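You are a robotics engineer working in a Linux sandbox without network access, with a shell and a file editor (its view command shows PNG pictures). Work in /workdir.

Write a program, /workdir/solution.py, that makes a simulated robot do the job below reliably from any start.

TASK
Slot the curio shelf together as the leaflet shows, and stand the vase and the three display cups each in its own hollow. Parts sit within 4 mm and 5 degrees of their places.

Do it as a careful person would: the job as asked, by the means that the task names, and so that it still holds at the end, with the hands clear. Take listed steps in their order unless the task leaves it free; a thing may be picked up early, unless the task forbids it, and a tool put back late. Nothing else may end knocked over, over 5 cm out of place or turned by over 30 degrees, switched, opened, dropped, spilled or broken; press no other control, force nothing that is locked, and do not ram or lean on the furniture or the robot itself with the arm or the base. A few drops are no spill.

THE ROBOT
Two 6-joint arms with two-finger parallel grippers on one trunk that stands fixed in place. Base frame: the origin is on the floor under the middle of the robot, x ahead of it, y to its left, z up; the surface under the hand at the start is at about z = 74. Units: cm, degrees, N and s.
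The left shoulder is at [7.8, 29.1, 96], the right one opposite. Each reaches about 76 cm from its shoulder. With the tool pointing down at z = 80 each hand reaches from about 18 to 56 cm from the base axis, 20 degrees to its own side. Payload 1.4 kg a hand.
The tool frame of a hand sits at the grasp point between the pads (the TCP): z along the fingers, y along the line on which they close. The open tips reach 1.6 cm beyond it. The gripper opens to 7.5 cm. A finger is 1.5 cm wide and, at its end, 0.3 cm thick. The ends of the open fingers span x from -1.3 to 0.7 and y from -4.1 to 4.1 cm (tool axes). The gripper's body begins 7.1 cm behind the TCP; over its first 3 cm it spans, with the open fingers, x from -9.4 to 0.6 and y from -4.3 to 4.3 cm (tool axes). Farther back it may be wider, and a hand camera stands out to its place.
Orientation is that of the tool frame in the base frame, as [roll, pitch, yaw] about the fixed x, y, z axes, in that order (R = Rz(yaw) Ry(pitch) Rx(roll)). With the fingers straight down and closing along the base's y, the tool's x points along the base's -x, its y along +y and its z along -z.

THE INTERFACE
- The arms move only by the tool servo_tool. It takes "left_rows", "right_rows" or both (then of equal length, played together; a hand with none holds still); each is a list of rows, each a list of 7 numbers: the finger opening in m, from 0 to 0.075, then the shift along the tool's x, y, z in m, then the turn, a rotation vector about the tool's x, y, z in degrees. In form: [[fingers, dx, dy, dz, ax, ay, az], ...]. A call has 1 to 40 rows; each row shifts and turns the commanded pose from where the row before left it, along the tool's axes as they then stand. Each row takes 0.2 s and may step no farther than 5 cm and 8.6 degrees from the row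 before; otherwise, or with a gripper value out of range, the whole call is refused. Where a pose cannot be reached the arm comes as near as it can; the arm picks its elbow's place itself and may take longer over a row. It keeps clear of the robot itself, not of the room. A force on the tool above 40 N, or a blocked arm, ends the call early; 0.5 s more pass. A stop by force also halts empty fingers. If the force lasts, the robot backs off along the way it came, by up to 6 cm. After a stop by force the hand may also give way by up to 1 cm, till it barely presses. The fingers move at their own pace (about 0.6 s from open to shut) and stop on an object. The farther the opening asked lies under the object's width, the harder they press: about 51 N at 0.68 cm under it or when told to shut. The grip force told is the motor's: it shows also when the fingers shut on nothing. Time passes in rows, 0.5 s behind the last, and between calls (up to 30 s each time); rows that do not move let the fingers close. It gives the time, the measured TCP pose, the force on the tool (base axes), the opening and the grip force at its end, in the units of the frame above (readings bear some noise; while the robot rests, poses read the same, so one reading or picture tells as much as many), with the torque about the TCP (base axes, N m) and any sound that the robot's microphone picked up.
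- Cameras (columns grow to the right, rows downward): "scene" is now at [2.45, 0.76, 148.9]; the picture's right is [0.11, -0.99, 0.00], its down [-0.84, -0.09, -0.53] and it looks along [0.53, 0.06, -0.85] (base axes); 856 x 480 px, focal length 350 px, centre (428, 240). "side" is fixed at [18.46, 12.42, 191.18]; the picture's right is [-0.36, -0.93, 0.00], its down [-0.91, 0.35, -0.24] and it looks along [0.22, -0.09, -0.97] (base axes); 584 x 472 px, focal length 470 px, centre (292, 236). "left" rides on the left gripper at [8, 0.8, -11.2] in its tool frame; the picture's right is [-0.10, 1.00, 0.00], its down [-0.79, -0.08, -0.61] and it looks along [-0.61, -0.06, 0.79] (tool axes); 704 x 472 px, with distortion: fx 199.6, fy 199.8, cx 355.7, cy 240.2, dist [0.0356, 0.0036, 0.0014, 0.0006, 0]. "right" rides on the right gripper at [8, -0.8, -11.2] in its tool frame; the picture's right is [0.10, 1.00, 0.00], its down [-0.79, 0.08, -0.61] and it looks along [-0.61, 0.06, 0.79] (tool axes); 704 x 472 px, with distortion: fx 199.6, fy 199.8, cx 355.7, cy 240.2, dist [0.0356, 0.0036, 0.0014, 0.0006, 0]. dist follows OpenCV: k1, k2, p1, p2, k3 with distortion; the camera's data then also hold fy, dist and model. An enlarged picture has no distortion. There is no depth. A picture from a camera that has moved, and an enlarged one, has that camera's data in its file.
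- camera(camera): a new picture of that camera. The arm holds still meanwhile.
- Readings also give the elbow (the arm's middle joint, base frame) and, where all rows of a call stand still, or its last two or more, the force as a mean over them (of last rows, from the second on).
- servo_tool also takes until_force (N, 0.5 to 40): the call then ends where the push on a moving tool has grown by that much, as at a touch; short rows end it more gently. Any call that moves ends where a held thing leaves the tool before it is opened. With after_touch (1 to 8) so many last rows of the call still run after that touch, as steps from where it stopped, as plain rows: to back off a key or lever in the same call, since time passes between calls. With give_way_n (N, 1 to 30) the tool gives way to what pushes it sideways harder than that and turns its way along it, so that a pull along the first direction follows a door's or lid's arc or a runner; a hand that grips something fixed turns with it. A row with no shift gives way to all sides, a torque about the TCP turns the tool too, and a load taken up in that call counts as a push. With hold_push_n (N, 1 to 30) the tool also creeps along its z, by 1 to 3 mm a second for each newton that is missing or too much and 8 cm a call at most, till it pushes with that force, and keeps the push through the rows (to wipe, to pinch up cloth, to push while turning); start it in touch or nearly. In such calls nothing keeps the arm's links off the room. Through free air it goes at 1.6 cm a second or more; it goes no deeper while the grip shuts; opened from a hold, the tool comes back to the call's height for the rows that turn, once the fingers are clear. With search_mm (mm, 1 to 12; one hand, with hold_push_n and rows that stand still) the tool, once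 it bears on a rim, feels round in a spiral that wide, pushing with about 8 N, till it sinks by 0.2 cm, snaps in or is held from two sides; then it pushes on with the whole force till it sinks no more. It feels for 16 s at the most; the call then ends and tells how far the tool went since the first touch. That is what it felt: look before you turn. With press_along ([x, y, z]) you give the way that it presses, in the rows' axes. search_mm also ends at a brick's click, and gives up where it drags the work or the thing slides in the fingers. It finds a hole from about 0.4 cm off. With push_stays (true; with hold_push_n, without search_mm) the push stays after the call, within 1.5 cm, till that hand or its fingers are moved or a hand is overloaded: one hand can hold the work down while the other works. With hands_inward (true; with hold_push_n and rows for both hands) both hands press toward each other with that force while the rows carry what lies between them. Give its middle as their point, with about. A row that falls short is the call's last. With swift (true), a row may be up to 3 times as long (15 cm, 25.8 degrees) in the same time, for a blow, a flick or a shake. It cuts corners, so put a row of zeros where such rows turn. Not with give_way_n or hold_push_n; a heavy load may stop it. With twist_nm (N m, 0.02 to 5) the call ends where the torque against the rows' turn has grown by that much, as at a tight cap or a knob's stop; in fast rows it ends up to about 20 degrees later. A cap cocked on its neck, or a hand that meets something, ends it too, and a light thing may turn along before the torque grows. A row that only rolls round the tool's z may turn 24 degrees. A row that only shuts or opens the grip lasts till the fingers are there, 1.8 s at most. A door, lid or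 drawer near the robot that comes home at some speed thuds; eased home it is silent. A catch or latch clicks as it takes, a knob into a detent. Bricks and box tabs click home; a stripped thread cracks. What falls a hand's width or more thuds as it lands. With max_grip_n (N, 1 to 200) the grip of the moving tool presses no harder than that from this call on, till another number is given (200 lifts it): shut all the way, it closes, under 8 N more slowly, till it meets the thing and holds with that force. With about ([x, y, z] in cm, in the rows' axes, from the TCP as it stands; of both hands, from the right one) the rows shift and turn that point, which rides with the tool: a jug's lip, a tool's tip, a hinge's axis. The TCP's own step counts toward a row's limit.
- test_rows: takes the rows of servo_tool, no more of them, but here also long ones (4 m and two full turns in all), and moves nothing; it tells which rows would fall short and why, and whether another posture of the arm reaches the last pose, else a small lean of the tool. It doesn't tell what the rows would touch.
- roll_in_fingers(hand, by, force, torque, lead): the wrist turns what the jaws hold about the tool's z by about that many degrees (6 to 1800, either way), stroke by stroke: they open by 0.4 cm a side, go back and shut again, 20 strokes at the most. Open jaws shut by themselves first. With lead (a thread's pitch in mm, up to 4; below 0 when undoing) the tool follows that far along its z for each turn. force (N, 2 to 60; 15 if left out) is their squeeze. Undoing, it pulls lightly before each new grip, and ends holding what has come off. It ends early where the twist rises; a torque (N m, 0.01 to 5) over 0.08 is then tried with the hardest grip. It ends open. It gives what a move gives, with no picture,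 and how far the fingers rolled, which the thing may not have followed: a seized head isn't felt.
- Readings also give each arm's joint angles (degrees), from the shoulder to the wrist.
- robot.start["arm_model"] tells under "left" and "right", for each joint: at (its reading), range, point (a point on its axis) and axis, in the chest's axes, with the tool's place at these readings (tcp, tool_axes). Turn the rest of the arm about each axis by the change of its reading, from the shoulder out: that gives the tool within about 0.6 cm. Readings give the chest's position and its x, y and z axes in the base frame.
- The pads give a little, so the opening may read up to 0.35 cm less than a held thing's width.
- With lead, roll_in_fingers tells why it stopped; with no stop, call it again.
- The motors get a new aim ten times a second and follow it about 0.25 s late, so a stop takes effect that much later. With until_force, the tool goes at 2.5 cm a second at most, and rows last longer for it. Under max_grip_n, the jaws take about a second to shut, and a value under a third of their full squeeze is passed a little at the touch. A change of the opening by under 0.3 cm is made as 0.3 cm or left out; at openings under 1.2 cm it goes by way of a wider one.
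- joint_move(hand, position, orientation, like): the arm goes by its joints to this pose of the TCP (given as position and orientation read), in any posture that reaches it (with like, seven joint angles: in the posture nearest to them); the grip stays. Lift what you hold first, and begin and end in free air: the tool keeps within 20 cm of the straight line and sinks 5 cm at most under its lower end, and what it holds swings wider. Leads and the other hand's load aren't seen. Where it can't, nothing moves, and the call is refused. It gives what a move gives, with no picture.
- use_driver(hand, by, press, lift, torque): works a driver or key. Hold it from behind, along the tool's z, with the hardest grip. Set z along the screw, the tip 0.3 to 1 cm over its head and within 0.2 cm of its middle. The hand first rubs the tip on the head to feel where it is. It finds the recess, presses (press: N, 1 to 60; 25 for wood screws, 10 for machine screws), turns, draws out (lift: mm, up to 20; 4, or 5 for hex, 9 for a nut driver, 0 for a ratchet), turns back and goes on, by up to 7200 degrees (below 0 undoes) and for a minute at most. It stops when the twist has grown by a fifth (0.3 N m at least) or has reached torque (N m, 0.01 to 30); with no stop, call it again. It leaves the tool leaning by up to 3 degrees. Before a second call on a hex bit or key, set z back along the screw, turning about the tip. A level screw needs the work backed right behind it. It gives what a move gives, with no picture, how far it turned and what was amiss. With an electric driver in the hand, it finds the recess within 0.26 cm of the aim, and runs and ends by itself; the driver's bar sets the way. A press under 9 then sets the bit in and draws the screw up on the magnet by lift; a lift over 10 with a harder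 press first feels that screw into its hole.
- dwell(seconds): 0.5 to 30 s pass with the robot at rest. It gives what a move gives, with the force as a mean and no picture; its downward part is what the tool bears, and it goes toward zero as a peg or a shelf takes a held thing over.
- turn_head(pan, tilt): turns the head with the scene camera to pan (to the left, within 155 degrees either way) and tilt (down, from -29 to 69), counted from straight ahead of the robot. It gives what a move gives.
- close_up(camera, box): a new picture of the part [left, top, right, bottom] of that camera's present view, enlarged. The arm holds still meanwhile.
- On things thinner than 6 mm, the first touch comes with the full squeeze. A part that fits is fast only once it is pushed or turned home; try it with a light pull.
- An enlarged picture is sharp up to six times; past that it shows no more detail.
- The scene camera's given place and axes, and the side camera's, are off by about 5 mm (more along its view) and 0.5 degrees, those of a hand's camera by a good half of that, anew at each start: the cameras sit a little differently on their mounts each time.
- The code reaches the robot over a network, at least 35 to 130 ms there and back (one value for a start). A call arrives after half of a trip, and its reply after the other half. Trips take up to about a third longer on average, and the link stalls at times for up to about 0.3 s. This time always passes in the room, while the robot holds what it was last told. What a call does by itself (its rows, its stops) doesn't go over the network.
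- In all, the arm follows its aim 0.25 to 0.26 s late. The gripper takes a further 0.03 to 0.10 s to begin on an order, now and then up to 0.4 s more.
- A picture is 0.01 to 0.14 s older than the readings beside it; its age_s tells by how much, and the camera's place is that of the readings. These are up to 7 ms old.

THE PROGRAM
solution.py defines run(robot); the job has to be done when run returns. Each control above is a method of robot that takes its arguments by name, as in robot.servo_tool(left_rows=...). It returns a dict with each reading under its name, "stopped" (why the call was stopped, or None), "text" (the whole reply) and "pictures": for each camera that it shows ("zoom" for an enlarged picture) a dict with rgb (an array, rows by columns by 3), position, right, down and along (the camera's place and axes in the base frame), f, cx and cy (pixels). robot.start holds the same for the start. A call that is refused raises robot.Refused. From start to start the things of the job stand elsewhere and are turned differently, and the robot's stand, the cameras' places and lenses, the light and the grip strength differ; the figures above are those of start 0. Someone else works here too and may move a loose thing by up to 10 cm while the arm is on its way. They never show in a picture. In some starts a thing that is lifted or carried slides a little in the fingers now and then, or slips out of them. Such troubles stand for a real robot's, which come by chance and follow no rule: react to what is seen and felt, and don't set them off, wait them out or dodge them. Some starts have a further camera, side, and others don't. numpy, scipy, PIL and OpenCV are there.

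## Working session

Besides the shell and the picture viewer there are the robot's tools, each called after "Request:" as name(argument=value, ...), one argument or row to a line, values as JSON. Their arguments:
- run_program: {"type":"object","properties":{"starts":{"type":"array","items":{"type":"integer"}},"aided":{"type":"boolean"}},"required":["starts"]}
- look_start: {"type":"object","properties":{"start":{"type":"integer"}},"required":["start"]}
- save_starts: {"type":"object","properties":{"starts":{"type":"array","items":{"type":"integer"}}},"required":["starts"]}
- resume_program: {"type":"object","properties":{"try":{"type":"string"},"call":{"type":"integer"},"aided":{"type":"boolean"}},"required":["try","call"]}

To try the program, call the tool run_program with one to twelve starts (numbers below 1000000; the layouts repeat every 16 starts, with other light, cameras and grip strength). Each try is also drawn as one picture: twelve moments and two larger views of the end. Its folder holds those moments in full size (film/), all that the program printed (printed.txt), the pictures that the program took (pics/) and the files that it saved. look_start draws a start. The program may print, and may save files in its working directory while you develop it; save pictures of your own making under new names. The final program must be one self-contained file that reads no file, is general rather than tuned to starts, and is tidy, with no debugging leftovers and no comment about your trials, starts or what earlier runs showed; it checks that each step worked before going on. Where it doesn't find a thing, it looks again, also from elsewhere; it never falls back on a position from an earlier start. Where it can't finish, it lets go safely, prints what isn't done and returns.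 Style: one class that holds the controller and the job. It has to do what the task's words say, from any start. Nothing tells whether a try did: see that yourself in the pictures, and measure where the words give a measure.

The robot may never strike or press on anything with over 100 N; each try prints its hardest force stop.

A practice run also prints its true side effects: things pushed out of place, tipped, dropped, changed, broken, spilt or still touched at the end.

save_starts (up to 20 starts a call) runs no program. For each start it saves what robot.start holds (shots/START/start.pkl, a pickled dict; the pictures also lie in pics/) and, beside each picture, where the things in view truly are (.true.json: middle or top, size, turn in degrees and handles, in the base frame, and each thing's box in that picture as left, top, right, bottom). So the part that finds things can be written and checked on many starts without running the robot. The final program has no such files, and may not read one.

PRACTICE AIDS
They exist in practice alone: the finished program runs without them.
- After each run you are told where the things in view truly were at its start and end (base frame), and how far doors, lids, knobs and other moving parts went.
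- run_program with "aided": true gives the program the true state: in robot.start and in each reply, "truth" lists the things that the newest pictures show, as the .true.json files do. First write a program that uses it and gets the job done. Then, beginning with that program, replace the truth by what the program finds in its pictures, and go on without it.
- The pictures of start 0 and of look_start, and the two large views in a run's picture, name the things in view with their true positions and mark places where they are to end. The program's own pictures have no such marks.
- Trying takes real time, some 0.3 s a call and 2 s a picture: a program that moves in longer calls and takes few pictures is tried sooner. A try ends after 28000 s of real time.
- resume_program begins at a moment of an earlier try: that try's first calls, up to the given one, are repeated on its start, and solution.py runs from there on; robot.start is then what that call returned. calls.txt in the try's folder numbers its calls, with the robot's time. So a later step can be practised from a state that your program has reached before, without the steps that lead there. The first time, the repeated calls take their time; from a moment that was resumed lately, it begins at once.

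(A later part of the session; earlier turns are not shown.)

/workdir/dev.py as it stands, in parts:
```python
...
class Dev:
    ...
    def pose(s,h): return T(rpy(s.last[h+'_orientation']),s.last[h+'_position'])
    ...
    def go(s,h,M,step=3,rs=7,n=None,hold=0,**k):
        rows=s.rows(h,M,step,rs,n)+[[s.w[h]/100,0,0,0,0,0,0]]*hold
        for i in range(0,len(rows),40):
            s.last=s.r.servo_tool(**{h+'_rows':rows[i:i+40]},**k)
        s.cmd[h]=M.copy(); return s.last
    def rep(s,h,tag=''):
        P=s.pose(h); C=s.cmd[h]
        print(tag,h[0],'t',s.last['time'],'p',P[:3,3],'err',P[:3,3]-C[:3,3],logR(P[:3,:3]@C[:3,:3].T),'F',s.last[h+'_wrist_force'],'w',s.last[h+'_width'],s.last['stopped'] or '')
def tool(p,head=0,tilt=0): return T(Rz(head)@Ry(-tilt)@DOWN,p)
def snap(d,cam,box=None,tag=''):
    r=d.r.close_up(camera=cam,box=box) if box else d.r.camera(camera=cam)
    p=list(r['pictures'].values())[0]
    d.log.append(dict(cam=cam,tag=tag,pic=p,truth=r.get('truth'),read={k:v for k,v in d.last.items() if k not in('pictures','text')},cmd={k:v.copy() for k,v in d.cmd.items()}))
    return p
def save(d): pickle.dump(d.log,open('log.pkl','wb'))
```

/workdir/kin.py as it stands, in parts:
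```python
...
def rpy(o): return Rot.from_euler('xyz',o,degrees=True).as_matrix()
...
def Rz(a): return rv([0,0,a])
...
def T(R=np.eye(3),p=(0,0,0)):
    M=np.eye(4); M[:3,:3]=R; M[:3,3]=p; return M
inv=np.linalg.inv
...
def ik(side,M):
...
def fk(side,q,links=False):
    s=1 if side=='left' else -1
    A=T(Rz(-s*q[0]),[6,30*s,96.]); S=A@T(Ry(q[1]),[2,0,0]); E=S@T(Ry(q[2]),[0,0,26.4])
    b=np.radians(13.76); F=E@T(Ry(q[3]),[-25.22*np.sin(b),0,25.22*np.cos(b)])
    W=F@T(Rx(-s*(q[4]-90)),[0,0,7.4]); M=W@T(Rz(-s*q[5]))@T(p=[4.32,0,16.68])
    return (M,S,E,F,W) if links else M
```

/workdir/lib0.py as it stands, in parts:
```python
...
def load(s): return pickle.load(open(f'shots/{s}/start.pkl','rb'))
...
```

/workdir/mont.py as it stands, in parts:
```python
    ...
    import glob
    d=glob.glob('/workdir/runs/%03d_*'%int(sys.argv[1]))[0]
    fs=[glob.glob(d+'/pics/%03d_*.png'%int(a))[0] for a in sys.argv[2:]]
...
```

Request:
run_program(
  starts=[0],
  aided=true,
)

```text
start 0: the program ran to its end; ended at 37 s after 21 calls; force stops 0; side effects: none; picture: runs/007_start0/film.png
truly, at the start (base frame, cm): shelf plinth middle [55.1, 16.6, 75.3], turned -93.0 degrees; short upright middle [44.3, -11.9, 79.0], turned -84.0 degrees; short upright middle [44.9, -17.8, 79.0], turned -84.0 degrees; short upright middle [45.5, -23.8, 79.0], turned -84.0 degrees; short upright middle [53.9, -10.9, 79.0], turned -84.0 degrees; short upright middle [54.5, -16.9, 79.0], turned -84.0 degrees; tall upright middle [55.1, -22.8, 82.6], turned -84.0 degrees; medium shelf board middle [31.5, 29.3, 74.6], turned -85.0 degrees; display cup middle [50.7, 42.1, 75.5], turned 132.0 degrees; long shelf board middle [41.9, 14.9, 74.6], turned -97.0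 degrees; display cup middle [66.2, 53.4, 75.5], turned 97.0 degrees; short shelf board middle [32.9, -7.0, 74.6], turned -66.0 degrees; display cup middle [40.0, 46.5, 75.5], turned 42.0 degrees; bud vase middle [64.1, 42.1, 78.8], turned 5.0 degrees; notched bearer middle [46.5, -47.2, 75.0], turned 0.0 degrees; drip pan middle [46.5, -36.5, 75.1], turned 0.0 degrees
truly, at the end (base frame, cm): shelf plinth middle [53.2, 15.2, 75.3], turned -87.0 degrees; short upright middle [44.3, -11.9, 79.0], turned -84.0 degrees; short upright middle [44.9, -17.8, 79.0], turned -84.0 degrees; short upright middle [45.5, -23.8, 79.0], turned -84.0 degrees; short upright middle [53.9, -10.9, 79.0], turned -84.0 degrees; short upright middle [54.5, -16.9, 79.0], turned -84.0 degrees; tall upright middle [55.1, -22.8, 82.6], turned -84.0 degrees; medium shelf board middle [31.5, 29.3, 74.6], turned -85.0 degrees; display cup middle [50.7, 42.1, 75.5], turned 132.0 degrees; long shelf board middle [41.9, 14.9, 74.6], turned -97.0 degrees; display cup middle [66.2, 53.4, 75.5], turned 97.0 degrees; short shelf board middle [32.9, -7.0, 74.6], turned -66.0 degrees; display cup middle [40.0, 46.5, 75.5], turned 42.0 degrees; bud vase middle [64.1, 42.1, 78.8], turned 5.0 degrees; notched bearer middle [46.5, -47.2, 75.0], turned 0.0 degrees; notched bearer middle [46.5, -51.5, 75.0], turned 0.0 degrees
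e': 'short shelf board', 'centre': [32.9, -7.0, 74.6], 'size': [15.0, 5.8, 1.2], 'yaw': -66.0, 'tilt': 0, 'foot_top_z': [74.0, 75.2]}, {'name': 'display cup', 'centre': [40.0, 46.5, 75.5], 'size': [5.1, 5.1, 2.9], 'yaw': 42.0, 'tilt': 0, 'foot_top_z': [74.0, 76.9]}, {'name': 'bud vase', 'centre': [64.1, 42.1, 78.8], 'size': [5.0, 5.0, 9.6], 'yaw': 5.0, 'tilt': 0, 'foot_top_z': [74.0, 83.6]}, {'name': 'notched bearer', 'centre': [46.5, -47.2, 75.0], 'size': [28.6, 1.2, 2.0], 'yaw': 0.0, 'tilt': 0, 'foot_top_z': [74.0, 76.0]}, {'name': 'notched bearer', 'centre': [46.5, -51.5, 75.0], 'size': [28.6, 1.2, 2.0], 'yaw': 0.0, 'tilt': 0, 'foot_top_z': [74.0, 76.0]}]}
 l t 8.4 p [56.55 35.55 78.73] err [ 0.46 -0.02  1.23] [ 0.26 -0.7   0.55] F [0.5, -0.7, 2.5] w 0.0 
 l t 12.0 p [56.36 31.13 78.15] err [0.74 4.54 0.65] [ 6.97 -1.11  3.92] F [3.2, 5.5, 0.6] w 0.0 
 l t 18.1 p [63.87 22.27 79.13] err [0.47 0.1  1.63] [-0.35 -1.   -0.5 ] F [1.0, 0.1, 3.4] w 0.0 
 l t 24.9 p [43.3  21.67 77.02] err [-0.03  0.45 -0.48] [ 0.61  0.8  -0.05] F [4.8, 0.2, -3.5] w 0.0 
 l t 27.0 p [44.   21.6  91.32] err [-0.32  0.43 -0.68] [ 0.61  0.8  -0.05] F [-0.6, -0.4, -2.8] w 0.0 
jm l t 28.1 p [36.25 35.45 95.56] err [1.25 0.45 0.56] [ 1.24 -2.28  2.79] F [2.2, -0.6, 1.9] w 0.0 
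time: 28.1
left_position: [36.25, 35.45, 95.56]
left_orientation: [178.9, 27.4, -172.7]
left_wrist_force: [2.2, -0.6, 1.9]
left_moment: [0.02, -0.07, 0.09]
left_width: 0.0
left_gripper_force: 39.8
left_joint angles: [-9.9, -7.5, 0.0, 118.7, 41.3, 89.9, -2.4]
left_elbow: [4.59, 29.7, 122.19]
right_position: [29.61, -49.71, 101.38]
right_orientation: [-179.7, 18.2, 144.8]
right_wrist_force: [1.1, -1.4, 0.1]
right_moment: [0.0, 0.12, 0.04]
right_width: 7.5
right_gripper_force: 0.0
right_joint angles: [-39.9, 0.9, 0.0, 95.6, 65.3, 88.8, -4.5]
right_elbow: [7.9, -31.51, 122.4]
chest position: [-0.0
still l t 29.1 p [35.6  35.17 95.16] err [0.6  0.17 0.16] [ 0.35 -0.87  0.63] F [4.3, 0.1, 1.3] w 0.0 
still l t 30.2 p [35.59 35.17 95.15] err [0.59 0.17 0.15] [ 0.35 -0.87  0.63] F [5.7, 0.0, 1.4] w 0.0 
still l t 31.2 p [35.58 35.17 95.14] err [0.58 0.17 0.14] [ 0.35 -0.87  0.63] F [3.4, -0.1, 1.9] w 0.0 
back l t 33.7 p [34.83 34.91 94.27] err [-0.17 -0.09 -0.73] [-0.56  0.15 -0.75] F [-1.2, 1.5, -4.3] w 0.0 
back l t 36.2 p [34.8  34.93 94.77] err [-0.2  -0.07 -0.23] [0.07 1.21 0.58] F [5.3, -1.1, 1.9] w 0.0 
jm again l t 37.1 p [34.92 34.93 94.81] err [-0.08 -0.07 -0.19] [0.02 0.8  0.24] F [3.2, -1.8, 2.3] w 0.0
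```

```bash
cd /workdir && head -c 1500 runs/007_start0/printed.txt | cut -c1-700; grep -o "'text': '[^']*'" runs/007_start0/printed.txt | cut -c1-900; cat > solution.py <<'EOF'
import sys; sys.path.insert(0,'/workdir')
from dev import *
def run(robot):
    d=Dev(robot); h='left'
    pl=[t for t in robot.start['truth'] if t['name']=='shelf plinth'][0]
    P=T(Rz(pl['yaw']),pl['centre']); at=lambda x,y,z:(P@[x,y,0,1])[:3]*[1,1,0]+[0,0,z]
    d.go('right',tool([30,-50,102],-36,20))
    d.w[h]=0
    d.go(h,tool(at(-13,8,90),0,30),hold=2); d.go(h,tool(at(-13,8,75),0,30),step=1.5,hold=2); d.rep(h)
    for k in range(1,5):
        d.go(h,tool(at(-13+k*1.2,8-6*k,75.5),0,30),step=.7,hold=2); d.rep(h)
    d.go(h,tool(at(-10,-12,92),0,30),hold=2); d.rep(h)
    d.go(h,tool([30,50,102],36,20))
    snap(d,'scene')
EOF
```

```text
{'stopped': None, 'text': 'every row is in reach', 'every row is in reach': '', 'truth': [{'name': 'shelf plinth', 'centre': [55.1, 16.6, 75.3], 'size': [33.0, 11.0, 2.6], 'yaw': -93.0, 'tilt': 0, 'foot_top_z': [74.0, 76.6]}, {'name': 'short upright', 'centre': [44.3, -11.9, 79.0], 'size': [1.2, 5.8, 8.8], 'yaw': -84.0, 'tilt': 0, 'foot_top_z': [74.6, 83.4]}, {'name': 'short upright', 'centre': [44.9, -17.8, 79.0], 'size': [1.2, 5.8, 8.8], 'yaw': -84.0, 'tilt': 0, 'foot_top_z': [74.6, 83.4]}, {'name': 'short upright', 'centre': [45.5, -23.8, 79.0], 'size': [1.2, 5.8, 8.8], 'yaw': -84.0, 'tilt': 0, 'foot_top_z': [74.6, 83.4]}, {'name': 'short upright', 'centre': [53.9, -10.9, 79.0], 'size': [
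'text': 'every row is in reach'
'text': 'left hand would fall short: row 1 (row 1: joint 4 at its end (1 is at the shoulder); short by 51.7 cm and 0.0 degrees; no clear posture reaches the last pose from here)'
```

Request:
run_program(
  starts=[0],
  aided=true,
)

```text
start 0: the program ran to its end; ended at 25 s after 10 calls; force stops 0; side effects: none; picture: runs/008_start0/film.png
truly, at the start (base frame, cm): shelf plinth middle [55.1, 16.6, 75.3], turned -93.0 degrees; short upright middle [44.3, -11.9, 79.0], turned -84.0 degrees; short upright middle [44.9, -17.8, 79.0], turned -84.0 degrees; short upright middle [45.5, -23.8, 79.0], turned -84.0 degrees; short upright middle [53.9, -10.9, 79.0], turned -84.0 degrees; short upright middle [54.5, -16.9, 79.0], turned -84.0 degrees; tall upright middle [55.1, -22.8, 82.6], turned -84.0 degrees; medium shelf board middle [31.5, 29.3, 74.6], turned -85.0 degrees; display cup middle [50.7, 42.1, 75.5], turned 132.0 degrees; long shelf board middle [41.9, 14.9, 74.6], turned -97.0 degrees; display cup middle [66.2, 53.4, 75.5], turned 97.0 degrees; short shelf board middle [32.9, -7.0, 74.6], turned -66.0 degrees; display cup middle [40.0, 46.5, 75.5], turned 42.0 degrees; bud vase middle [64.1, 42.1, 78.8], turned 5.0 degrees; notched bearer middle [46.5, -47.2, 75.0], turned 0.0 degrees; drip pan middle [46.5, -36.5, 75.1], turned 0.0 degrees
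truly, at the end (base frame, cm): shelf plinth middle [51.9, 16.2, 75.3], turned -81.0 degrees; short upright middle [44.3, -11.9, 79.0], turned -84.0 degrees; short upright middle [44.9, -17.8, 79.0], turned -84.0 degrees; short upright middle [45.5, -23.8, 79.0], turned -84.0 degrees; short upright middle [53.9, -10.9, 79.0], turned -84.0 degrees; short upright middle [54.5, -16.9, 79.0], turned -84.0 degrees; tall upright middle [55.1, -22.8, 82.6], turned -84.0 degrees; medium shelf board middle [31.5, 29.3, 74.6], turned -85.0 degrees; display cup middle [50.7, 42.1, 75.5], turned 132.0 degrees; long shelf board middle [41.3, 14.8, 74.6], turned -93.0 degrees; display cup middle [66.2, 53.4, 75.5], turned 97.0 degrees; short shelf board middle [32.9, -7.0, 74.6], turned -66.0 degrees; display cup middle [40.0, 46.5, 75.5], turned 42.0 degrees; bud vase middle [64.1, 42.1, 78.8], turned 5.0 degrees; notched bearer middle [46.5, -47.2, 75.0], turned 0.0 degrees; notched bearer middle [46.5, -51.5, 75.0], turned 0.0 degrees
 l t 8.5 p [64.28 29.03 76.56] err [ 0.51 -0.13  1.56] [ 0.18 -1.2   0.4 ] F [-0.6, -0.7, 2.4] w 0.0 
 l t 11.3 p [60.73 28.87 76.65] err [3.02 0.59 1.15] [ 0.26 -6.3   0.36] F [10.2, 0.4, -1.4] w 0.0 
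 l t 14.2 p [56.07 28.46 77.95] err [4.41 1.07 2.45] [ 1.09 -9.6   0.94] F [9.9, 1.3, -0.5] w 0.0 
 l t 17.0 p [50.1  26.94 78.15] err [4.49 0.43 2.65] [ 0.53 -9.4   0.74] F [7.0, 1.4, 2.5] w 0.0 
 l t 19.9 p [44.29 25.66 78.13] err [4.74 0.03 2.63] [-0.09 -9.7   0.78] F [5.6, 1.2, 3.0] w 0.0 
 l t 22.1 p [43.63 26.98 91.18] err [-0.01 -0.23 -0.82] [0.26 0.7  0.45] F [0.0, -1.6, -3.7] w 0.0
```

```bash
cd /workdir && cat > solution.py <<'EOF'
import sys; sys.path.insert(0,'/workdir')
from dev import *
def run(robot):
    d=Dev(robot); h='left'
    pl=[t for t in robot.start['truth'] if t['name']=='shelf plinth'][0]
    P=T(Rz(pl['yaw']),pl['centre']); at=lambda x,y,z:(P@[x,y,0,1])[:3]*[1,1,0]+[0,0,z]
    d.go('right',tool([30,-50,102],-36,20))
    d.w[h]=0
    d.go(h,tool(at(-14,7.5,90),0,25),hold=2); d.go(h,tool(at(-14,7.5,75),0,25),step=1.5,hold=2); d.rep(h)
    lag=np.zeros(6)
    for k in range(1,17):
        M=tool(at(-14+k*0.35,7.5-1.3*k,76.2),0,25)
        d.go(h,fk(h,ik(h,M)[0]+lag),step=.7,hold=1)
        lag=lag+0.8*(ik(h,M)[0]-ik(h,d.pose(h))[0]); print(lag,end=' '); d.rep(h)
    d.go(h,tool(at(-10,-10,92),0,30),hold=2); d.rep(h)
    d.go(h,tool([30,50,102],36,20))
    snap(d,'scene')
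EOF
```

```text
(no output)
```

Request:
run_program(
  starts=[0],
  aided=true,
)

```text
start 0: the program ran to its end; ended at 49 s after 22 calls; force stops 0; side effects: none; picture: runs/009_start0/film.png
truly, at the start (base frame, cm): shelf plinth middle [55.1, 16.6, 75.3], turned -93.0 degrees; short upright middle [44.3, -11.9, 79.0], turned -84.0 degrees; short upright middle [44.9, -17.8, 79.0], turned -84.0 degrees; short upright middle [45.5, -23.8, 79.0], turned -84.0 degrees; short upright middle [53.9, -10.9, 79.0], turned -84.0 degrees; short upright middle [54.5, -16.9, 79.0], turned -84.0 degrees; tall upright middle [55.1, -22.8, 82.6], turned -84.0 degrees; medium shelf board middle [31.5, 29.3, 74.6], turned -85.0 degrees; display cup middle [50.7, 42.1, 75.5], turned 132.0 degrees; long shelf board middle [41.9, 14.9, 74.6], turned -97.0 degrees; display cup middle [66.2, 53.4, 75.5], turned 97.0 degrees; short shelf board middle [32.9, -7.0, 74.6], turned -66.0 degrees; display cup middle [40.0, 46.5, 75.5], turned 42.0 degrees; bud vase middle [64.1, 42.1, 78.8], turned 5.0 degrees; notched bearer middle [46.5, -47.2, 75.0], turned 0.0 degrees; drip pan middle [46.5, -36.5, 75.1], turned 0.0 degrees
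truly, at the end (base frame, cm): shelf plinth middle [49.6, 15.1, 75.3], turned -72.0 degrees; short upright middle [44.3, -11.9, 79.0], turned -84.0 degrees; short upright middle [44.9, -17.8, 79.0], turned -84.0 degrees; short upright middle [45.5, -23.8, 79.0], turned -84.0 degrees; short upright middle [53.9, -10.9, 79.0], turned -84.0 degrees; short upright middle [54.5, -16.9, 79.0], turned -84.0 degrees; tall upright middle [55.1, -22.8, 82.6], turned -84.0 degrees; medium shelf board middle [31.4, 29.3, 74.6], turned -86.0 degrees; display cup middle [50.7, 42.1, 75.5], turned 132.0 degrees; long shelf board middle [39.5, 14.3, 74.6], turned -80.0 degrees; display cup middle [66.2, 53.4, 75.5], turned 97.0 degrees; short shelf board middle [32.9, -7.0, 74.6], turned -66.0 degrees; display cup middle [40.0, 46.5, 75.5], turned 42.0 degrees; bud vase middle [64.1, 42.1, 78.8], turned 5.0 degrees; notched bearer middle [46.5, -47.2, 75.0], turned 0.0 degrees; notched bearer middle [46.5, -51.5, 75.0], turned 0.0 degrees
2 -4.82  0.17] F [11.6, 0.5, -2.1] w 0.0 
[ 0.49  1.39 -1.14  6.46 -0.93  0.54]  l t 14.1 p [59.32 29.58 77.21] err [2.72 0.82 1.51] [ 1.   -7.29  0.43] F [11.1, 2.3, -0.5] w 0.0 
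[ 0.84  1.55  0.17  7.62 -1.54  0.74]  l t 15.7 p [58.43 29.38 77.38] err [4.18 1.26 2.35] [  1.6  -10.04   0.87] F [11.8, 3.1, 1.0] w 0.0 
[ 1.21  2.49  0.24 10.04 -2.21  0.9 ]  l t 17.6 p [57.12 29.12 77.61] err [5.62 1.66 3.29] [  2.08 -13.7    1.33] F [10.0, 3.4, 2.8] w 0.0 
[ 1.52  2.88  1.46 11.92 -3.26  1.16]  l t 19.4 p [56.24 28.88 77.65] err [7.53 2.07 4.06] [  2.94 -17.27   1.69] F [11.6, 4.5, 3.9] w 0.0 
[ 1.7   4.12  1.56 14.93 -4.47  1.28]  l t 21.8 p [54.94 28.48 78.  ] err [9.42 2.29 5.01] [  3.69 -21.94   2.1 ] F [0.4, 0.1, 0.0] w 0.0 stopped in row 6 (left hand): the arm was blocked (hand on something outside); the commanded pose is now the measured one
[ 2.23  3.85  3.74 18.34 -5.58  1.73]  l t 23.8 p [54.96 28.47 77.82] err [12.68  2.79  5.45] [  4.43 -27.59   2.37] F [6.6, 1.2, 2.8] w 0.0 
[ 2.95  3.4   5.26 24.35 -6.78  1.82]  l t 26.1 p [54.34 28.32 77.73] err [16.41  3.17  5.37] [  4.79 -35.21   3.27] F [10.3, 3.0, 2.4] w 0.0 
[ 3.39  3.6   6.5  30.01 -8.45  1.71]  l t 29.0 p [52.9  27.84 78.13] err [19.84  3.12  5.01] [  5.25 -42.51   3.68] F [0.2, 0.7, 1.0] w 0.0 stopped in row 9 (left hand): the arm was blocked (hand on something outside); the commanded pose is now the measured one
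[ 4.3   2.16  9.56 36.48 -9.9   1.94]  l t 31.3 p [52.92 27.85 77.83] err [24.54  3.39  3.84] [  5.61 -50.98   4.02] F [8.3, 2.1, 2.1] w 0.0 
[  5.52   0.66  11.86  44.95 -11.5    1.56]  l t 33.9 p [51.95 27.77 77.77] err [29.14  3.39  1.88] [  5.47 -60.68   5.17] F [10.1, 1.8, 5.0] w 0.0 
[  6.62  -1.12  14.79  53.58 -14.2    0.55]  l t 37.0 p [51.2  27.57 77.97] err [33.84  3.07 -0.74] [  5.95 -70.87   6.3 ] F [2.0, -0.9, -0.8] w 0.0 stopped in row 10 (left hand): the arm was blocked (hand on something outside); the commanded pose is now the measured one
[  8.24  -4.55  19.07  63.66 -16.73  -0.08]  l t 40.1 p [51.16 27.55 77.64] err [39.2   2.84 -4.54] [  6.13 -82.26   6.72] F [4.2, 1.9, 6.5] w 0.0 
[ 10.42  -9.35  24.57  75.68 -19.79  -2.01]  l t 43.6 p [51.38 27.61 77.69] err [45.03  2.29 -9.11] [  6.42 -95.57   8.54] F [1.0, -0.3, 0.5] w 0.0 stopped in row 12 (left hand): the arm was blocked (hand on something outside); the commanded pose is now the measured one
 l t 47.5 p [ 42.75  29.39 114.34] err [-2.89  2.28 22.34] [  6.13 -91.47   8.73] F [-0.6, -0.2, -2.5] w 0.0
```

```bash
cd /workdir
cat t3.py | head -60; python3 - <<'EOF'
import pickle,numpy as np
L=pickle.load(open('/workdir/runs/006_start13/log.pkl','rb'))
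for e in L[:7]:
    p=e['pic']; print(e['cam'],{k:(v if k!='rgb' else v.shape) for k,v in p.items()})
s=pickle.load(open('/workdir/shots/0/start.pkl','rb')); print(s.keys()); print({k:(v if k!='rgb' else v.shape) for k,v in s['pictures']['left'].items()})
EOF
```

```text
from vis import *; import pickle,sys,time; from mont import mont
from lib0 import ortho,grid,gam
np.set_printoptions(precision=2,suppress=True,linewidth=170)
rng=np.random.default_rng(0); D=np.radians(1)
L=pickle.load(open('runs/006_start13/log.pkl','rb'))
parts=from_truth(L[0]['truth'])
vs=[view(l['pic']) for l in L[1:4]]
S=search(vs[2],vs[2]['C'],parts,boxes_of(parts),T(p=[45,0,75]),np.array([1,1,1,.01,.01,.01]),rng)
cam=inv(vs[2]['C'])@inv(S[0][0])@vs[2]['C']
scam,cov=refine(vs,parts,[(p,np.array([.04,.04,1e-3,1e-4,1e-4,.3*D])) for p in parts],np.array([1,1,1,.02,.02,.02]),cam=cam,reaches=(8,4,2,2))
def aspic(v,C): return dict(rgb=v['rgb'],position=C[:3,3],right=C[:3,0],down=C[:3,1],along=C[:3,2],f=v['f'],cx=v['c'][0]+.5,cy=v['c'][1]+.5)
def hand(l):
    h=l['cam']; v=view(l['pic']); H=T(rpy(l['read'][h+'_orientation']),l['read'][h+'_position'])
    H0=fk(h,ik(h,H)[0]+([-1.15,1.9,-1.8,3.1,0.8,-2.7] if h=='right' else [-3.3,3.1,-3.6,5,-2.5,-.3])); C=H0@inv(H)@v['C']
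    S=search(v,C,parts,boxes_of(parts),H0,np.array([.4,.4,.4,1*D,1*D,1*D]),rng)
    cam=inv(v['C'])@inv(S[0][0])@C
    cam,cov=refine([v],parts,[(p,np.full(6,1e-4)) for p in parts],np.array([1,1,1,.05,.05,.05]),cam=cam,reaches=(6,3,2,2))
    Ht=v['C']@cam@inv(v['C'])@H; hit=sum(p['hit'] for p in parts); print(hit,ik(h,Ht)[0]-ik(h,H)[0])
    return Ht,cam,v
if __name__=='__main__':
  G=[l for l in L if l['tag']=='g']; ims=[]
  for a,b in zip(G[::2],G[1::2]):
    Ht,cam,v=hand(b); sv=view(a['pic']); C=sv['C']@scam; e=app(inv(Ht),C[:3,3]); print('eye',unit(e))
    if abs(e[1])>abs(e[0]): o=app(Ht,np.array([0,0,-10.])); ims.append(grid(gam(ortho(aspic(sv,C),o,Ht[:3,2],Ht[:3,0],28,22,28),.5),28,22,28)[:,:,::-1])
    else: o=app(Ht,np.array([0,0,-10.])); ims.append(grid(gam(ortho(aspic(sv,C),o,Ht[:3,2],Ht[:3,1],28,22,28),.5),28,22,28)[:,:,::-1])
  ims.append(gam(v['rgb'],.5)[:,:,::-1])
  mont(ims,'v/a.png',g=1)
scene {'position': array([  2.46,   0.61, 148.91]), 'right': array([ 0.0859, -0.9963,  0.    ]), 'down': array([-0.8442, -0.0728, -0.5311]), 'along': array([ 0.5291,  0.0456, -0.8473]), 'f': 310.3, 'cx': 428.0, 'cy': 240.0, 'age_s': 0.023, 'rgb': (480, 856, 3)}
scene {'position': array([  2.46,   0.61, 148.91]), 'right': array([ 0.0859, -0.9963,  0.    ]), 'down': array([-0.8442, -0.0728, -0.5311]), 'along': array([ 0.5291,  0.0456, -0.8473]), 'f': 1062.4, 'cx': 643.7, 'cy': 411.2, 'age_s': 0.023, 'rgb': (480, 856, 3)}
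scene {'position': array([  2.46,   0.61, 148.91]), 'right': array([ 0.0859, -0.9963,  0.    ]), 'down': array([-0.8442, -0.0728, -0.5311]), 'along': array([ 0.5291,  0.0456, -0.8473]), 'f': 1062.4, 'cx': 95.9, 'cy': 342.7, 'age_s': 0.043, 'rgb': (480, 856, 3)}
scene {'position': array([  2.46,   0.61, 148.91]), 'right': array([ 0.0859, -0.9963,  0.    ]), 'down': array([-0.8442, -0.0728, -0.5311]), 'along': array([ 0.5291,  0.0456, -0.8473]), 'f': 1062.4, 'cx': 506.8, 'cy': 137.3, 'age_s': 0.033, 'rgb': (480, 856, 3)}
scene {'position': array([  2.46,   0.61, 148.91]), 'right': array([ 0.0859, -0.9963,  0.    ]), 'down': array([-0.8442, -0.0728, -0.5311]), 'along': array([ 0.5291,  0.0456, -0.8473]), 'f': 944.4, 'cx': 272.8, 'cy': 305.0, 'age_s': 0.05, 'rgb': (480, 856, 3)}
right {'position': array([37.99, -6.93, 90.92]), 'right': array([-0.9339,  0.3497, -0.0746]), 'down': array([-0.2445, -0.4723,  0.8469]), 'along': array([0.2608, 0.8091, 0.5265]), 'f': 210.6, 'cx': 355.4, 'cy': 241.4, 'age_s': 0.036, 'rgb': (474, 704, 3)}
scene {'position': array([  2.46,   0.61, 148.91]), 'right': array([ 0.0859, -0.9963,  0.    ]), 'down': array([-0.8442, -0.0728, -0.5311]), 'along': array([ 0.5291,  0.0456, -0.8473]), 'f': 944.4, 'cx': 283.1, 'cy': 274.9, 'age_s': 0.025, 'rgb': (480, 856, 3)}
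dict_keys(['stopped', 'text', 'time', 'left_position', 'left_orientation', 'left_wrist_force', 'left_moment', 'left_width', 'left_gripper_force', 'left_joint angles', 'left_elbow', 'right_position', 'right_orientation', 'right_wrist_force', 'right_moment', 'right_width', 'right_gripper_force', 'right_joint angles', 'right_elbow', 'chest position', 'chest axes', 'head pan, tilt', 'pictures', 'arm_model'])
{'position': array([ 21.33,  17.05, 111.86]), 'right': array([0.1042, 0.9945, 0.0055]), 'down': array([ 0.7816, -0.0853,  0.6178]), 'along': array([ 0.6149, -0.0601, -0.7863]), 'f': 199.6, 'cx': 355.7, 'cy': 240.2, 'fy': 199.8, 'dist': array([0.0356, 0.0036, 0.0014, 0.0006, 0.    ]), 'model': 'radial', 'age_s': 0.019, 'rgb': (472, 704, 3)}
```

```bash
cd /workdir && cat t4.py | head -50; cat t5.py | head -40; tail -5 runs/006_start13/calls.txt | cut -c1-300
```

```text
from t3 import *
G=[l for l in L if l['tag'] in 'uc' and l['tag']]; ims=[]
R=[]
for a,b in zip(G[::2],G[1::2]):
    Ht,cam,v=hand(a); z=view(b['pic']); R.append((z,z['C']@cam))
u=parts[1]['T']
for (z,C),o,ex,w,h,s in ((R[1],[48.1,48.1,79],None,12,12,50),(R[2],[49.8,28.2,75.5],None,7.5,7.5,80),(R[3],app(u,np.array([-.6,0,2.4])),u[:3,1],7.5,7.5,80)):
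    o=np.array(o); d=o-C[:3,3]; print('elev',np.degrees(np.arctan2(-d[2],np.hypot(*d[:2]))),np.linalg.norm(d))
    if ex is None: ex=unit(np.cross(d,Z))
    ims.append(grid(gam(ortho(aspic(z,C),o,ex,-Z,w,h,s),.6),w,h,s)[:,:,::-1])
ims.append(draw(R[0][0],R[0][1],parts)); ims.append(draw(R[3][0],R[3][1],parts))
mont(ims,'v/a.png',g=1,cols=3)
from vis import *; import pickle; from lib0 import load; from mont import mont
np.set_printoptions(precision=2,suppress=True,linewidth=170)
def undist(p):
    K=np.array([[p['f'],0,p['cx']-.5],[0,p['fy'],p['cy']-.5],[0,0,1]]); K2=K.copy(); K2[1,1]=p['f']
    return dict(p,rgb=cv2.undistort(p['rgb'],K,np.array(p['dist']),None,K2))
ims=[]
for s,h in((4,'left'),(7,'left'),(12,'left'),(3,'right'),(9,'right'),(13,'left')):
    d=load(s); p=undist(d['pictures'][h]); v=view(p); H=T(rpy(d[h+'_orientation']),d[h+'_position']); M=inv(v['C'])@H
    print(p['f'],inv(M)[:3,3],inv(M)[:3,2])
    im=cv2.resize((255*(p['rgb']/255.)**.6).astype(np.uint8)[:,:,::-1],None,fx=2,fy=2,interpolation=cv2.INTER_CUBIC)
    for sg in(-1,1):
        for P in ([(1.2,0,-5.6),(.7,0,1.6),(.7,.3,1.6),(1.2,2.4,-5.6)],[(.7,0,1.6),(-.9,0,1.6),(-4.6,0,-2.3),(-9,0,-5.3)]):
            P=(np.array(P)+[0,3.75,0])*[1,sg,1]; u=(pix(v,app(M,P))+.5)*2
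            cv2.polylines(im,[u.astype(np.int32)],False,(0,255,0))
    ims.append(im[380:780,350:1050])
mont(ims,'v/a.png',g=1)
# error model
for r in('0','13'):
  cal=pickle.load(open('runs/004_start%s/cal.pkl'%r,'rb'))
  for side in('right','left'):
    C=[c for c in cal if c[0]==side]
    def model(x,q):
        tau=np.array([(fk(side,q+e*.01)@[-4,0,-12,1]-fk(side,q)@[-4,0,-12,1])[2]/np.radians(.01) for e in np.eye(6)])
        return T(p=x[12:15])@fk(side,q+x[:6]+x[6:12]*tau)@T(p=x[15:18])
    from scipy.optimize import least_squares
    pri=np.r_[[3]*6,[.05]*6,[.2]*3,[.3]*3]
    def res(x): return np.concatenate([untwist(inv(model(x,ik(side,H)[0]))@Ht)*[10,10,10,300,300,300] for _,H,Ht,_ in C]+[x/pri])
    o=least_squares(res,np.zeros(18)); print(r,side,o.x,'rms mm/0.2deg',o.fun[:-18].reshape(-1,6).std(0))
43 43.6 s servo_tool
44 45.4 s servo_tool
45 45.5 s close_up
46 45.6 s camera
47 45.7 s close_up
```

```bash
cd /workdir && python3 t5.py; python3 - <<'EOF'
import sys; sys.path.insert(0,'/workdir')
from vis import *; from lib0 import load
np.set_printoptions(precision=3,suppress=True,linewidth=170)
for s in range(8):
    d=load(s)
    for h in ('left','right'):
        p=d['pictures'][h]; H=T(rpy(d[h+'_orientation']),d[h+'_position']); C=T(np.c_[p['right'],p['down'],p['along']],p['position']); M=inv(H)@C
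        print(s,h,M[:3,3],M[:3,2],M[:3,0],p['f'],p['cx'],p['dist'][:2], H[:3,3])
EOF
```

```text
199.6 [  8.1    0.9  -11.23] [-0.61 -0.06  0.79]
199.6 [  8.05   0.87 -11.23] [-0.61 -0.06  0.79]
199.6 [  8.02   0.67 -11.2 ] [-0.61 -0.06  0.79]
199.6 [  8.1   -0.8  -11.17] [-0.61  0.06  0.79]
199.6 [  8.15  -0.81 -11.15] [-0.61  0.06  0.79]
199.6 [  8.09   0.9  -11.2 ] [-0.61 -0.06  0.79]
0 right [ 0.04  0.24 -0.2   1.68  1.54  0.98  0.   -0.   -0.   -0.03 -0.03  0.    0.34 -0.04  0.01  0.12  0.24  0.49] rms mm/0.2deg [0.75 1.27 0.4  0.96 0.49 0.83]
0 left [ 0.75  0.75 -0.48  0.51  2.08 -0.99 -0.    0.02 -0.01 -0.07 -0.09 -0.    0.04 -0.09  0.13 -0.11 -0.07 -0.02] rms mm/0.2deg [0.57 0.86 0.47 1.35 0.57 1.24]
13 right [-0.32  1.39 -1.97  3.12  1.12 -1.94  0.   -0.   -0.02 -0.04 -0.02 -0.    0.68 -0.01  0.13  0.36 -0.11  0.17] rms mm/0.2deg [0.75 1.36 0.82 0.82 0.71 0.86]
13 left [-0.72  1.34 -2.12  3.97 -1.91  2.09  0.   -0.01 -0.02 -0.03  0.01  0.    1.1   0.83  0.08 -0.12  0.28  0.08] rms mm/0.2deg [0.92 0.85 0.53 0.65 0.69 1.03]
0 left [  7.909   0.779 -11.196] [-0.609 -0.059  0.791] [-0.096  0.995  0.001] 199.6 355.7 [0.036 0.004] [ 29.33  16.26 100.73]
0 right [  7.943  -0.667 -11.181] [-0.608  0.06   0.791] [0.099 0.995 0.001] 199.6 355.7 [0.036 0.004] [ 28.69 -42.78  98.78]
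1 left [  7.89    0.801 -11.177] [-0.61 -0.06  0.79] [-0.097  0.995  0.001] 199.6 355.7 [0.036 0.004] [30.82 12.88 96.55]
1 right [  7.891  -0.648 -11.2  ] [-0.609  0.059  0.791] [0.097 0.995 0.   ] 199.6 355.7 [0.036 0.004] [ 25.38 -46.93  96.38]
2 left [  7.925   0.686 -11.18 ] [-0.609 -0.061  0.791] [-0.098  0.995  0.002] 199.6 355.7 [0.036 0.004] [34.13 20.25 96.51]
2 right [  7.861  -0.828 -11.175] [-0.609  0.058  0.791] [0.097 0.995 0.002] 199.6 355.7 [0.036 0.004] [ 27.08 -45.41  96.3 ]
3 left [  8.122   0.795 -11.22 ] [-0.609 -0.059  0.791] [-0.096  0.995  0.001] 199.6 355.7 [0.036 0.004] [26.3   6.61 96.64]
3 right [  8.103  -0.805 -11.17 ] [-0.608  0.058  0.792] [0.098 0.995 0.002] 199.6 355.7 [0.036 0.004] [ 25.13 -47.87 100.06]
4 left [  8.097   0.902 -11.228] [-0.609 -0.062  0.791] [-0.099  0.995  0.002] 199.6 355.7 [0.036 0.004] [ 28.29  18.03 102.25]
4 right [  8.181  -0.769 -11.173] [-0.61   0.058  0.79 ] [0.096 0.995 0.001] 199.6 355.7 [0.036 0.004] [ 28.73 -42.33 100.41]
5 left [  7.976   0.886 -11.2  ] [-0.609 -0.06   0.791] [-0.097  0.995  0.002] 199.6 355.7 [0.036 0.004] [30.24 14.58 96.43]
5 right [  8.059  -0.665 -11.18 ] [-0.61  0.06  0.79] [ 0.098  0.995 -0.   ] 199.6 355.7 [0.036 0.004] [ 31.17 -11.37  96.56]
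6 left [  8.1     0.827 -11.197] [-0.608 -0.06   0.792] [-0.098  0.995  0.   ] 199.6 355.7 [0.036 0.004] [30.27 14.32 96.53]
6 right [  8.095  -0.785 -11.186] [-0.608  0.059  0.792] [ 0.096  0.995 -0.   ] 199.6 355.7 [0.036 0.004] [ 26.53 -46.45  96.26]
7 left [  8.052   0.874 -11.226] [-0.609 -0.06   0.791] [-0.098  0.995  0.   ] 199.6 355.7 [0.036 0.004] [32.06  8.54 96.6 ]
7 right [  8.124  -0.781 -11.197] [-0.608  0.059  0.791] [0.097 0.995 0.   ] 199.6 355.7 [0.036 0.004] [ 23.36 -49.16  98.86]
```

View /workdir/v/a.png

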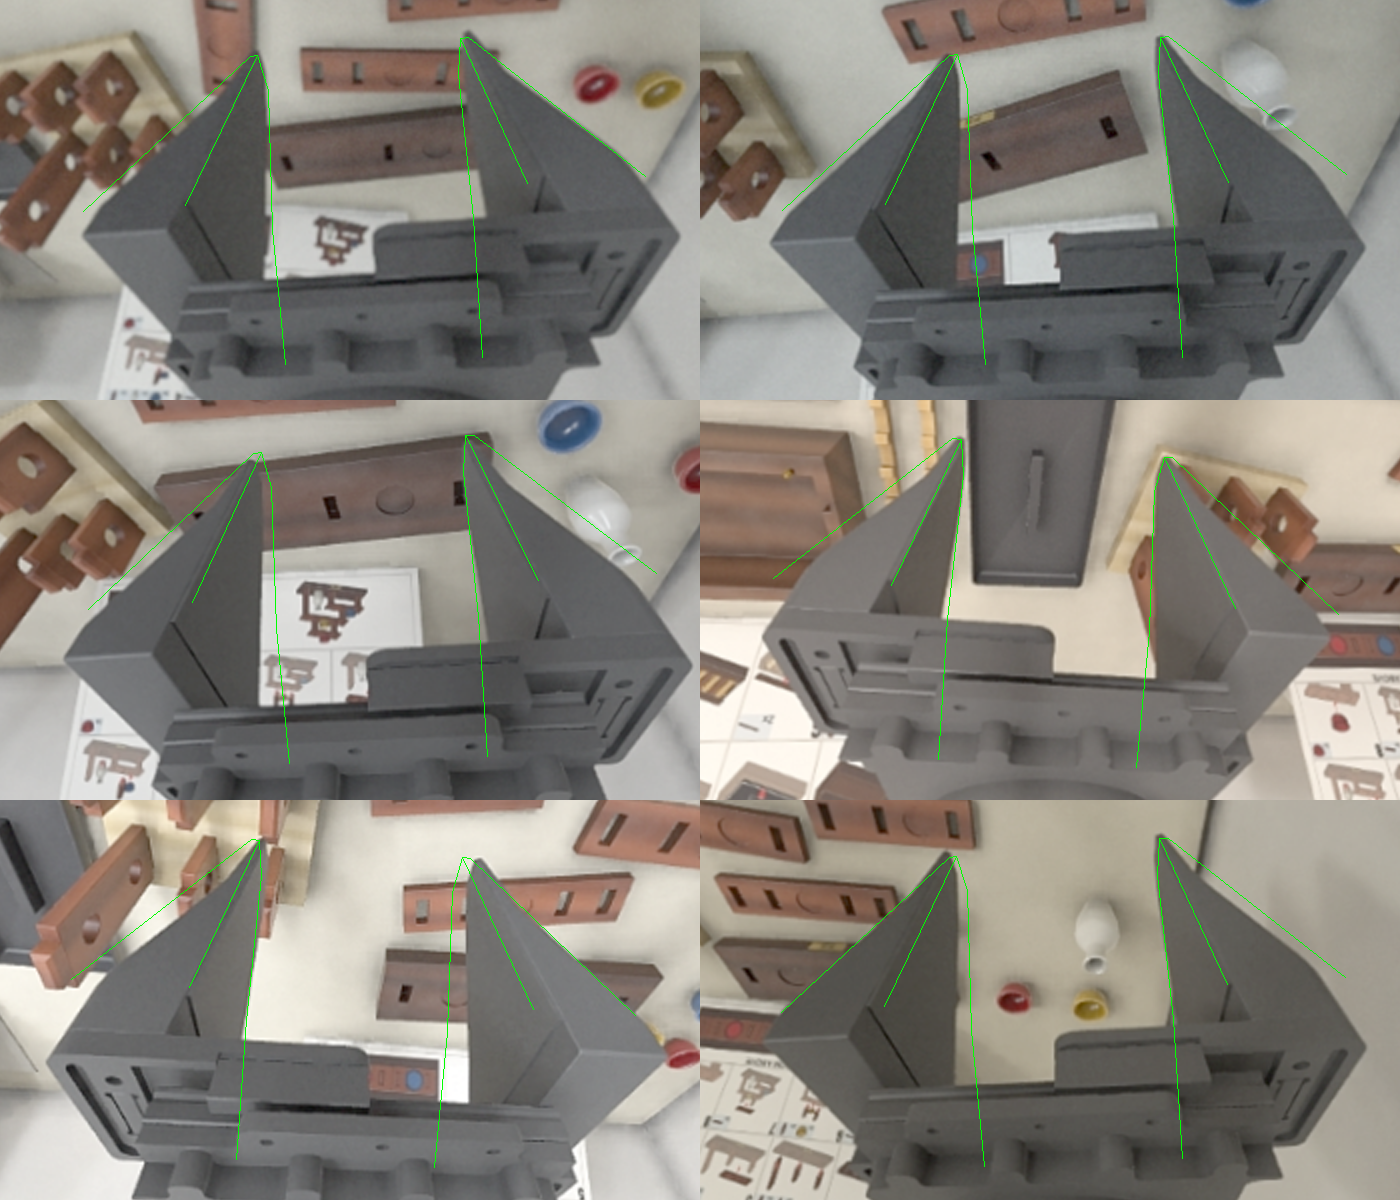

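```bash
mkdir -p /workdir/src && cd /workdir && cat > src/a_geometry.py <<'EOF'
"""Slots the curio shelf together and stands the vase and the cups in their hollows.

Lengths are in cm and joint angles in degrees. A pose is a 4 x 4 matrix; a twist is a
shift followed by a rotation vector in radians. Most helpers also take stacks of them.
"""
from itertools import product
from types import SimpleNamespace

import cv2
import numpy as np
from numpy.linalg import inv, norm
from scipy.spatial import ConvexHull
from scipy.spatial.transform import Rotation

# ---------------------------------------------------------------------------- geometry

X, Y, Z = np.eye(3)
SAME = np.eye(4)
DEGREE = np.pi / 180
TABLE = 74.0


def unit(v):
    return v / np.maximum(norm(v, axis=-1, keepdims=True), 1e-12)


def dot(a, b):
    return (a * b).sum(-1)


def twist(v):
    v = np.asarray(v, float)
    pose = np.tile(SAME, v.shape[:-1] + (1, 1))
    turns = Rotation.from_rotvec(v[..., 3:].reshape(-1, 3)).as_matrix()
    pose[..., :3, :3] = turns.reshape(v.shape[:-1] + (3, 3))
    pose[..., :3, 3] = v[..., :3]
    return pose


def untwist(pose):
    turns = Rotation.from_matrix(pose[..., :3, :3].reshape(-1, 3, 3)).as_rotvec()
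    return np.concatenate([pose[..., :3, 3], turns.reshape(pose.shape[:-2] + (3,))], -1)


def shift(x=0.0, y=0.0, z=0.0):
    return twist(np.stack(np.broadcast_arrays(x, y, z, 0, 0, 0), -1))


def turn(axis, degrees):
    return twist(np.multiply.outer(np.radians(degrees), np.r_[0, 0, 0, axis]))


def frame(axes, origin):
    """The pose with these columns, made exactly orthogonal."""
    u, _, v = np.linalg.svd(axes)
    return np.vstack([np.c_[u @ v, origin], SAME[3]])


def rotate(pose, vectors):
    return vectors @ np.swapaxes(pose[..., :3, :3], -1, -2)


def carry(pose, points):
    return rotate(pose, points) + pose[..., None, :3, 3]


def heading(pose):
    return np.degrees(np.arctan2(pose[..., 1, 0], pose[..., 0, 0]))


def lean(pose):
    return np.degrees(np.arccos(np.clip(pose[..., 2, 2], -1, 1)))


def spread(shifts, degrees):
    """The covariance of a twist with these standard deviations."""
    return np.diag(np.r_[np.ones(3) * shifts, np.ones(3) * degrees * DEGREE] ** 2 + 1e-10)


# ---------------------------------------------------------------------------- the arms

SIDES = {"left": 1, "right": -1}
LOWEST = np.array([-148, -88, 2, -88, 2, -118.0])
HIGHEST = np.array([173, 118, 175, 88, 178, 118.0])
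PARKED = np.array([-25, -8, 88, 62, 90, 0.0])
UPPER_ARM, FOREARM, ELBOW_BEND = 26.4, 25.22, 13.76
WRIST_LINK = 7.4
WRIST_TO_TOOL = np.array([4.32, 0, 16.68])
FRICTION = np.array([0.35, 0.9, 1.15, 0.75, 0.7, 0.7])
POINTING_DOWN = turn(Y, 180)


def joint_axes(sign):
    return np.array([-sign * Z, Y, Y, Y, -sign * X, -sign * Z])


def arm_frames(sign, joints):
    """The frames behind the six joints, then the tool's, in the chest's frame."""
    links = [shift(6, 30 * sign), shift(2), shift(z=UPPER_ARM),
             turn(Y, -ELBOW_BEND) @ shift(z=FOREARM) @ turn(Y, ELBOW_BEND),
             shift(z=WRIST_LINK) @ turn(X, 90 * sign), SAME]
    frames = [SAME]
    for k, axis in enumerate(joint_axes(sign)):
        frames.append(frames[-1] @ links[k] @ turn(axis, joints[..., k]))
    return np.stack(frames[1:] + [frames[-1] @ shift(*WRIST_TO_TOOL)], -3)


def arm_joints(sign, tool):
    """The joint angles for a tool pose in the chest's frame, and the reach left over."""
    x, z = tool[..., :3, 0], tool[..., :3, 2]
    wrist = tool[..., :3, 3] - tool[..., :3, :3] @ WRIST_TO_TOOL - [6, 30 * sign, 0]
    outward = unit(wrist * [1, 1, 0])
    across = np.cross(Z, outward)
    pitch = np.arctan2(dot(z, outward), z[..., 2]) % (2 * np.pi)
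    link = np.sin(pitch)[..., None] * outward + np.cos(pitch)[..., None] * Z
    unrolled = np.cross(across, link)
    out = dot(wrist, outward) - 2 - WRIST_LINK * np.sin(pitch)
    up = wrist[..., 2] - WRIST_LINK * np.cos(pitch)
    span = np.hypot(out, up)
    bend = np.arccos(np.clip((span ** 2 - UPPER_ARM ** 2 - FOREARM ** 2)
                             / (2 * UPPER_ARM * FOREARM), -1, 1))
    shoulder = np.arctan2(out, up) - np.arctan2(FOREARM * np.sin(bend),
                                                UPPER_ARM + FOREARM * np.cos(bend))
    elbow = bend + ELBOW_BEND * DEGREE
    joints = [-sign * np.arctan2(outward[..., 1], outward[..., 0]), shoulder, elbow,
              pitch - shoulder - elbow, np.arccos(np.clip(-sign * dot(z, across), -1, 1)),
              -sign * np.arctan2(dot(np.cross(unrolled, x), z), dot(unrolled, x))]
    return np.degrees(np.stack(joints, -1)), UPPER_ARM + FOREARM - span


def jacobian(sign, frames, point):
    """The twist of a point on the hand for one degree of each joint, one row a joint."""
    axes = np.einsum("...kij,kj->...ki", frames[..., :6, :3, :3], joint_axes(sign))
    levers = point[..., None, :] - frames[..., :6, :3, 3]
    return np.concatenate([np.cross(axes, levers), axes], -1) * DEGREE


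EOF
cat > tk.py <<'EOF'
exec(open('src/a_geometry.py').read())
import kin,time
rng=np.random.default_rng(0)
q=PARKED+rng.normal(size=(5,6))*15
for s,sg in SIDES.items():
    F=shift(z=96)@arm_frames(sg,q)[:,-1]
    print(np.abs(F-np.array([kin.fk(s,k) for k in q])).max(), np.abs(arm_joints(sg,shift(z=-96)@F)[0]-q).max())
print((shift(z=96)@arm_frames(1,PARKED))[:,:3,3].round(1))
t=time.time()
for i in range(100): arm_frames(1,PARKED)
print((time.time()-t)*10,'ms')
import scipy; print(scipy.__version__,np.__version__,cv2.__version__)
EOF
python3 tk.py
cat > solution.py <<'EOF'
import sys; sys.path.insert(0,'/workdir')
from dev import *
def run(robot):
    d=Dev(robot)
    for h in('left','right'): d.go(h,fk(h,[-25,-8,88,62,90,0]),step=3,rs=5,hold=3)
    r=robot.turn_head(pan=6,tilt=57)
    p=snap(d,'scene')
    k=p['f']/1050; w,h=856*k,480*k; cx,cy=428-10,240
    for i in(0,1):
        for j in(0,1): snap(d,'scene',[cx+(i-1)*w,cy+(j-1)*h,cx+i*w,cy+j*h])
    r=robot.close_up(camera='left',box=[0,0,704,472]); print([k for k in r]); print(r['text'][:500])
    save(d)
EOF
```

```text
2.1316282072803006e-14 3.4638958368304884e-14
2.1316282072803006e-14 3.4638958368304884e-14
[[  6.   30.   96. ]
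 [  7.8  30.8  96. ]
 [  4.5  29.3 122.1]
 [ 25.4  39.  132.3]
 [ 29.5  41.  126.5]
 [ 29.5  41.  126.5]
 [ 35.8  43.9 110.7]]
0.23400306701660156 ms
1.16.1 2.3.5 4.12.0
```

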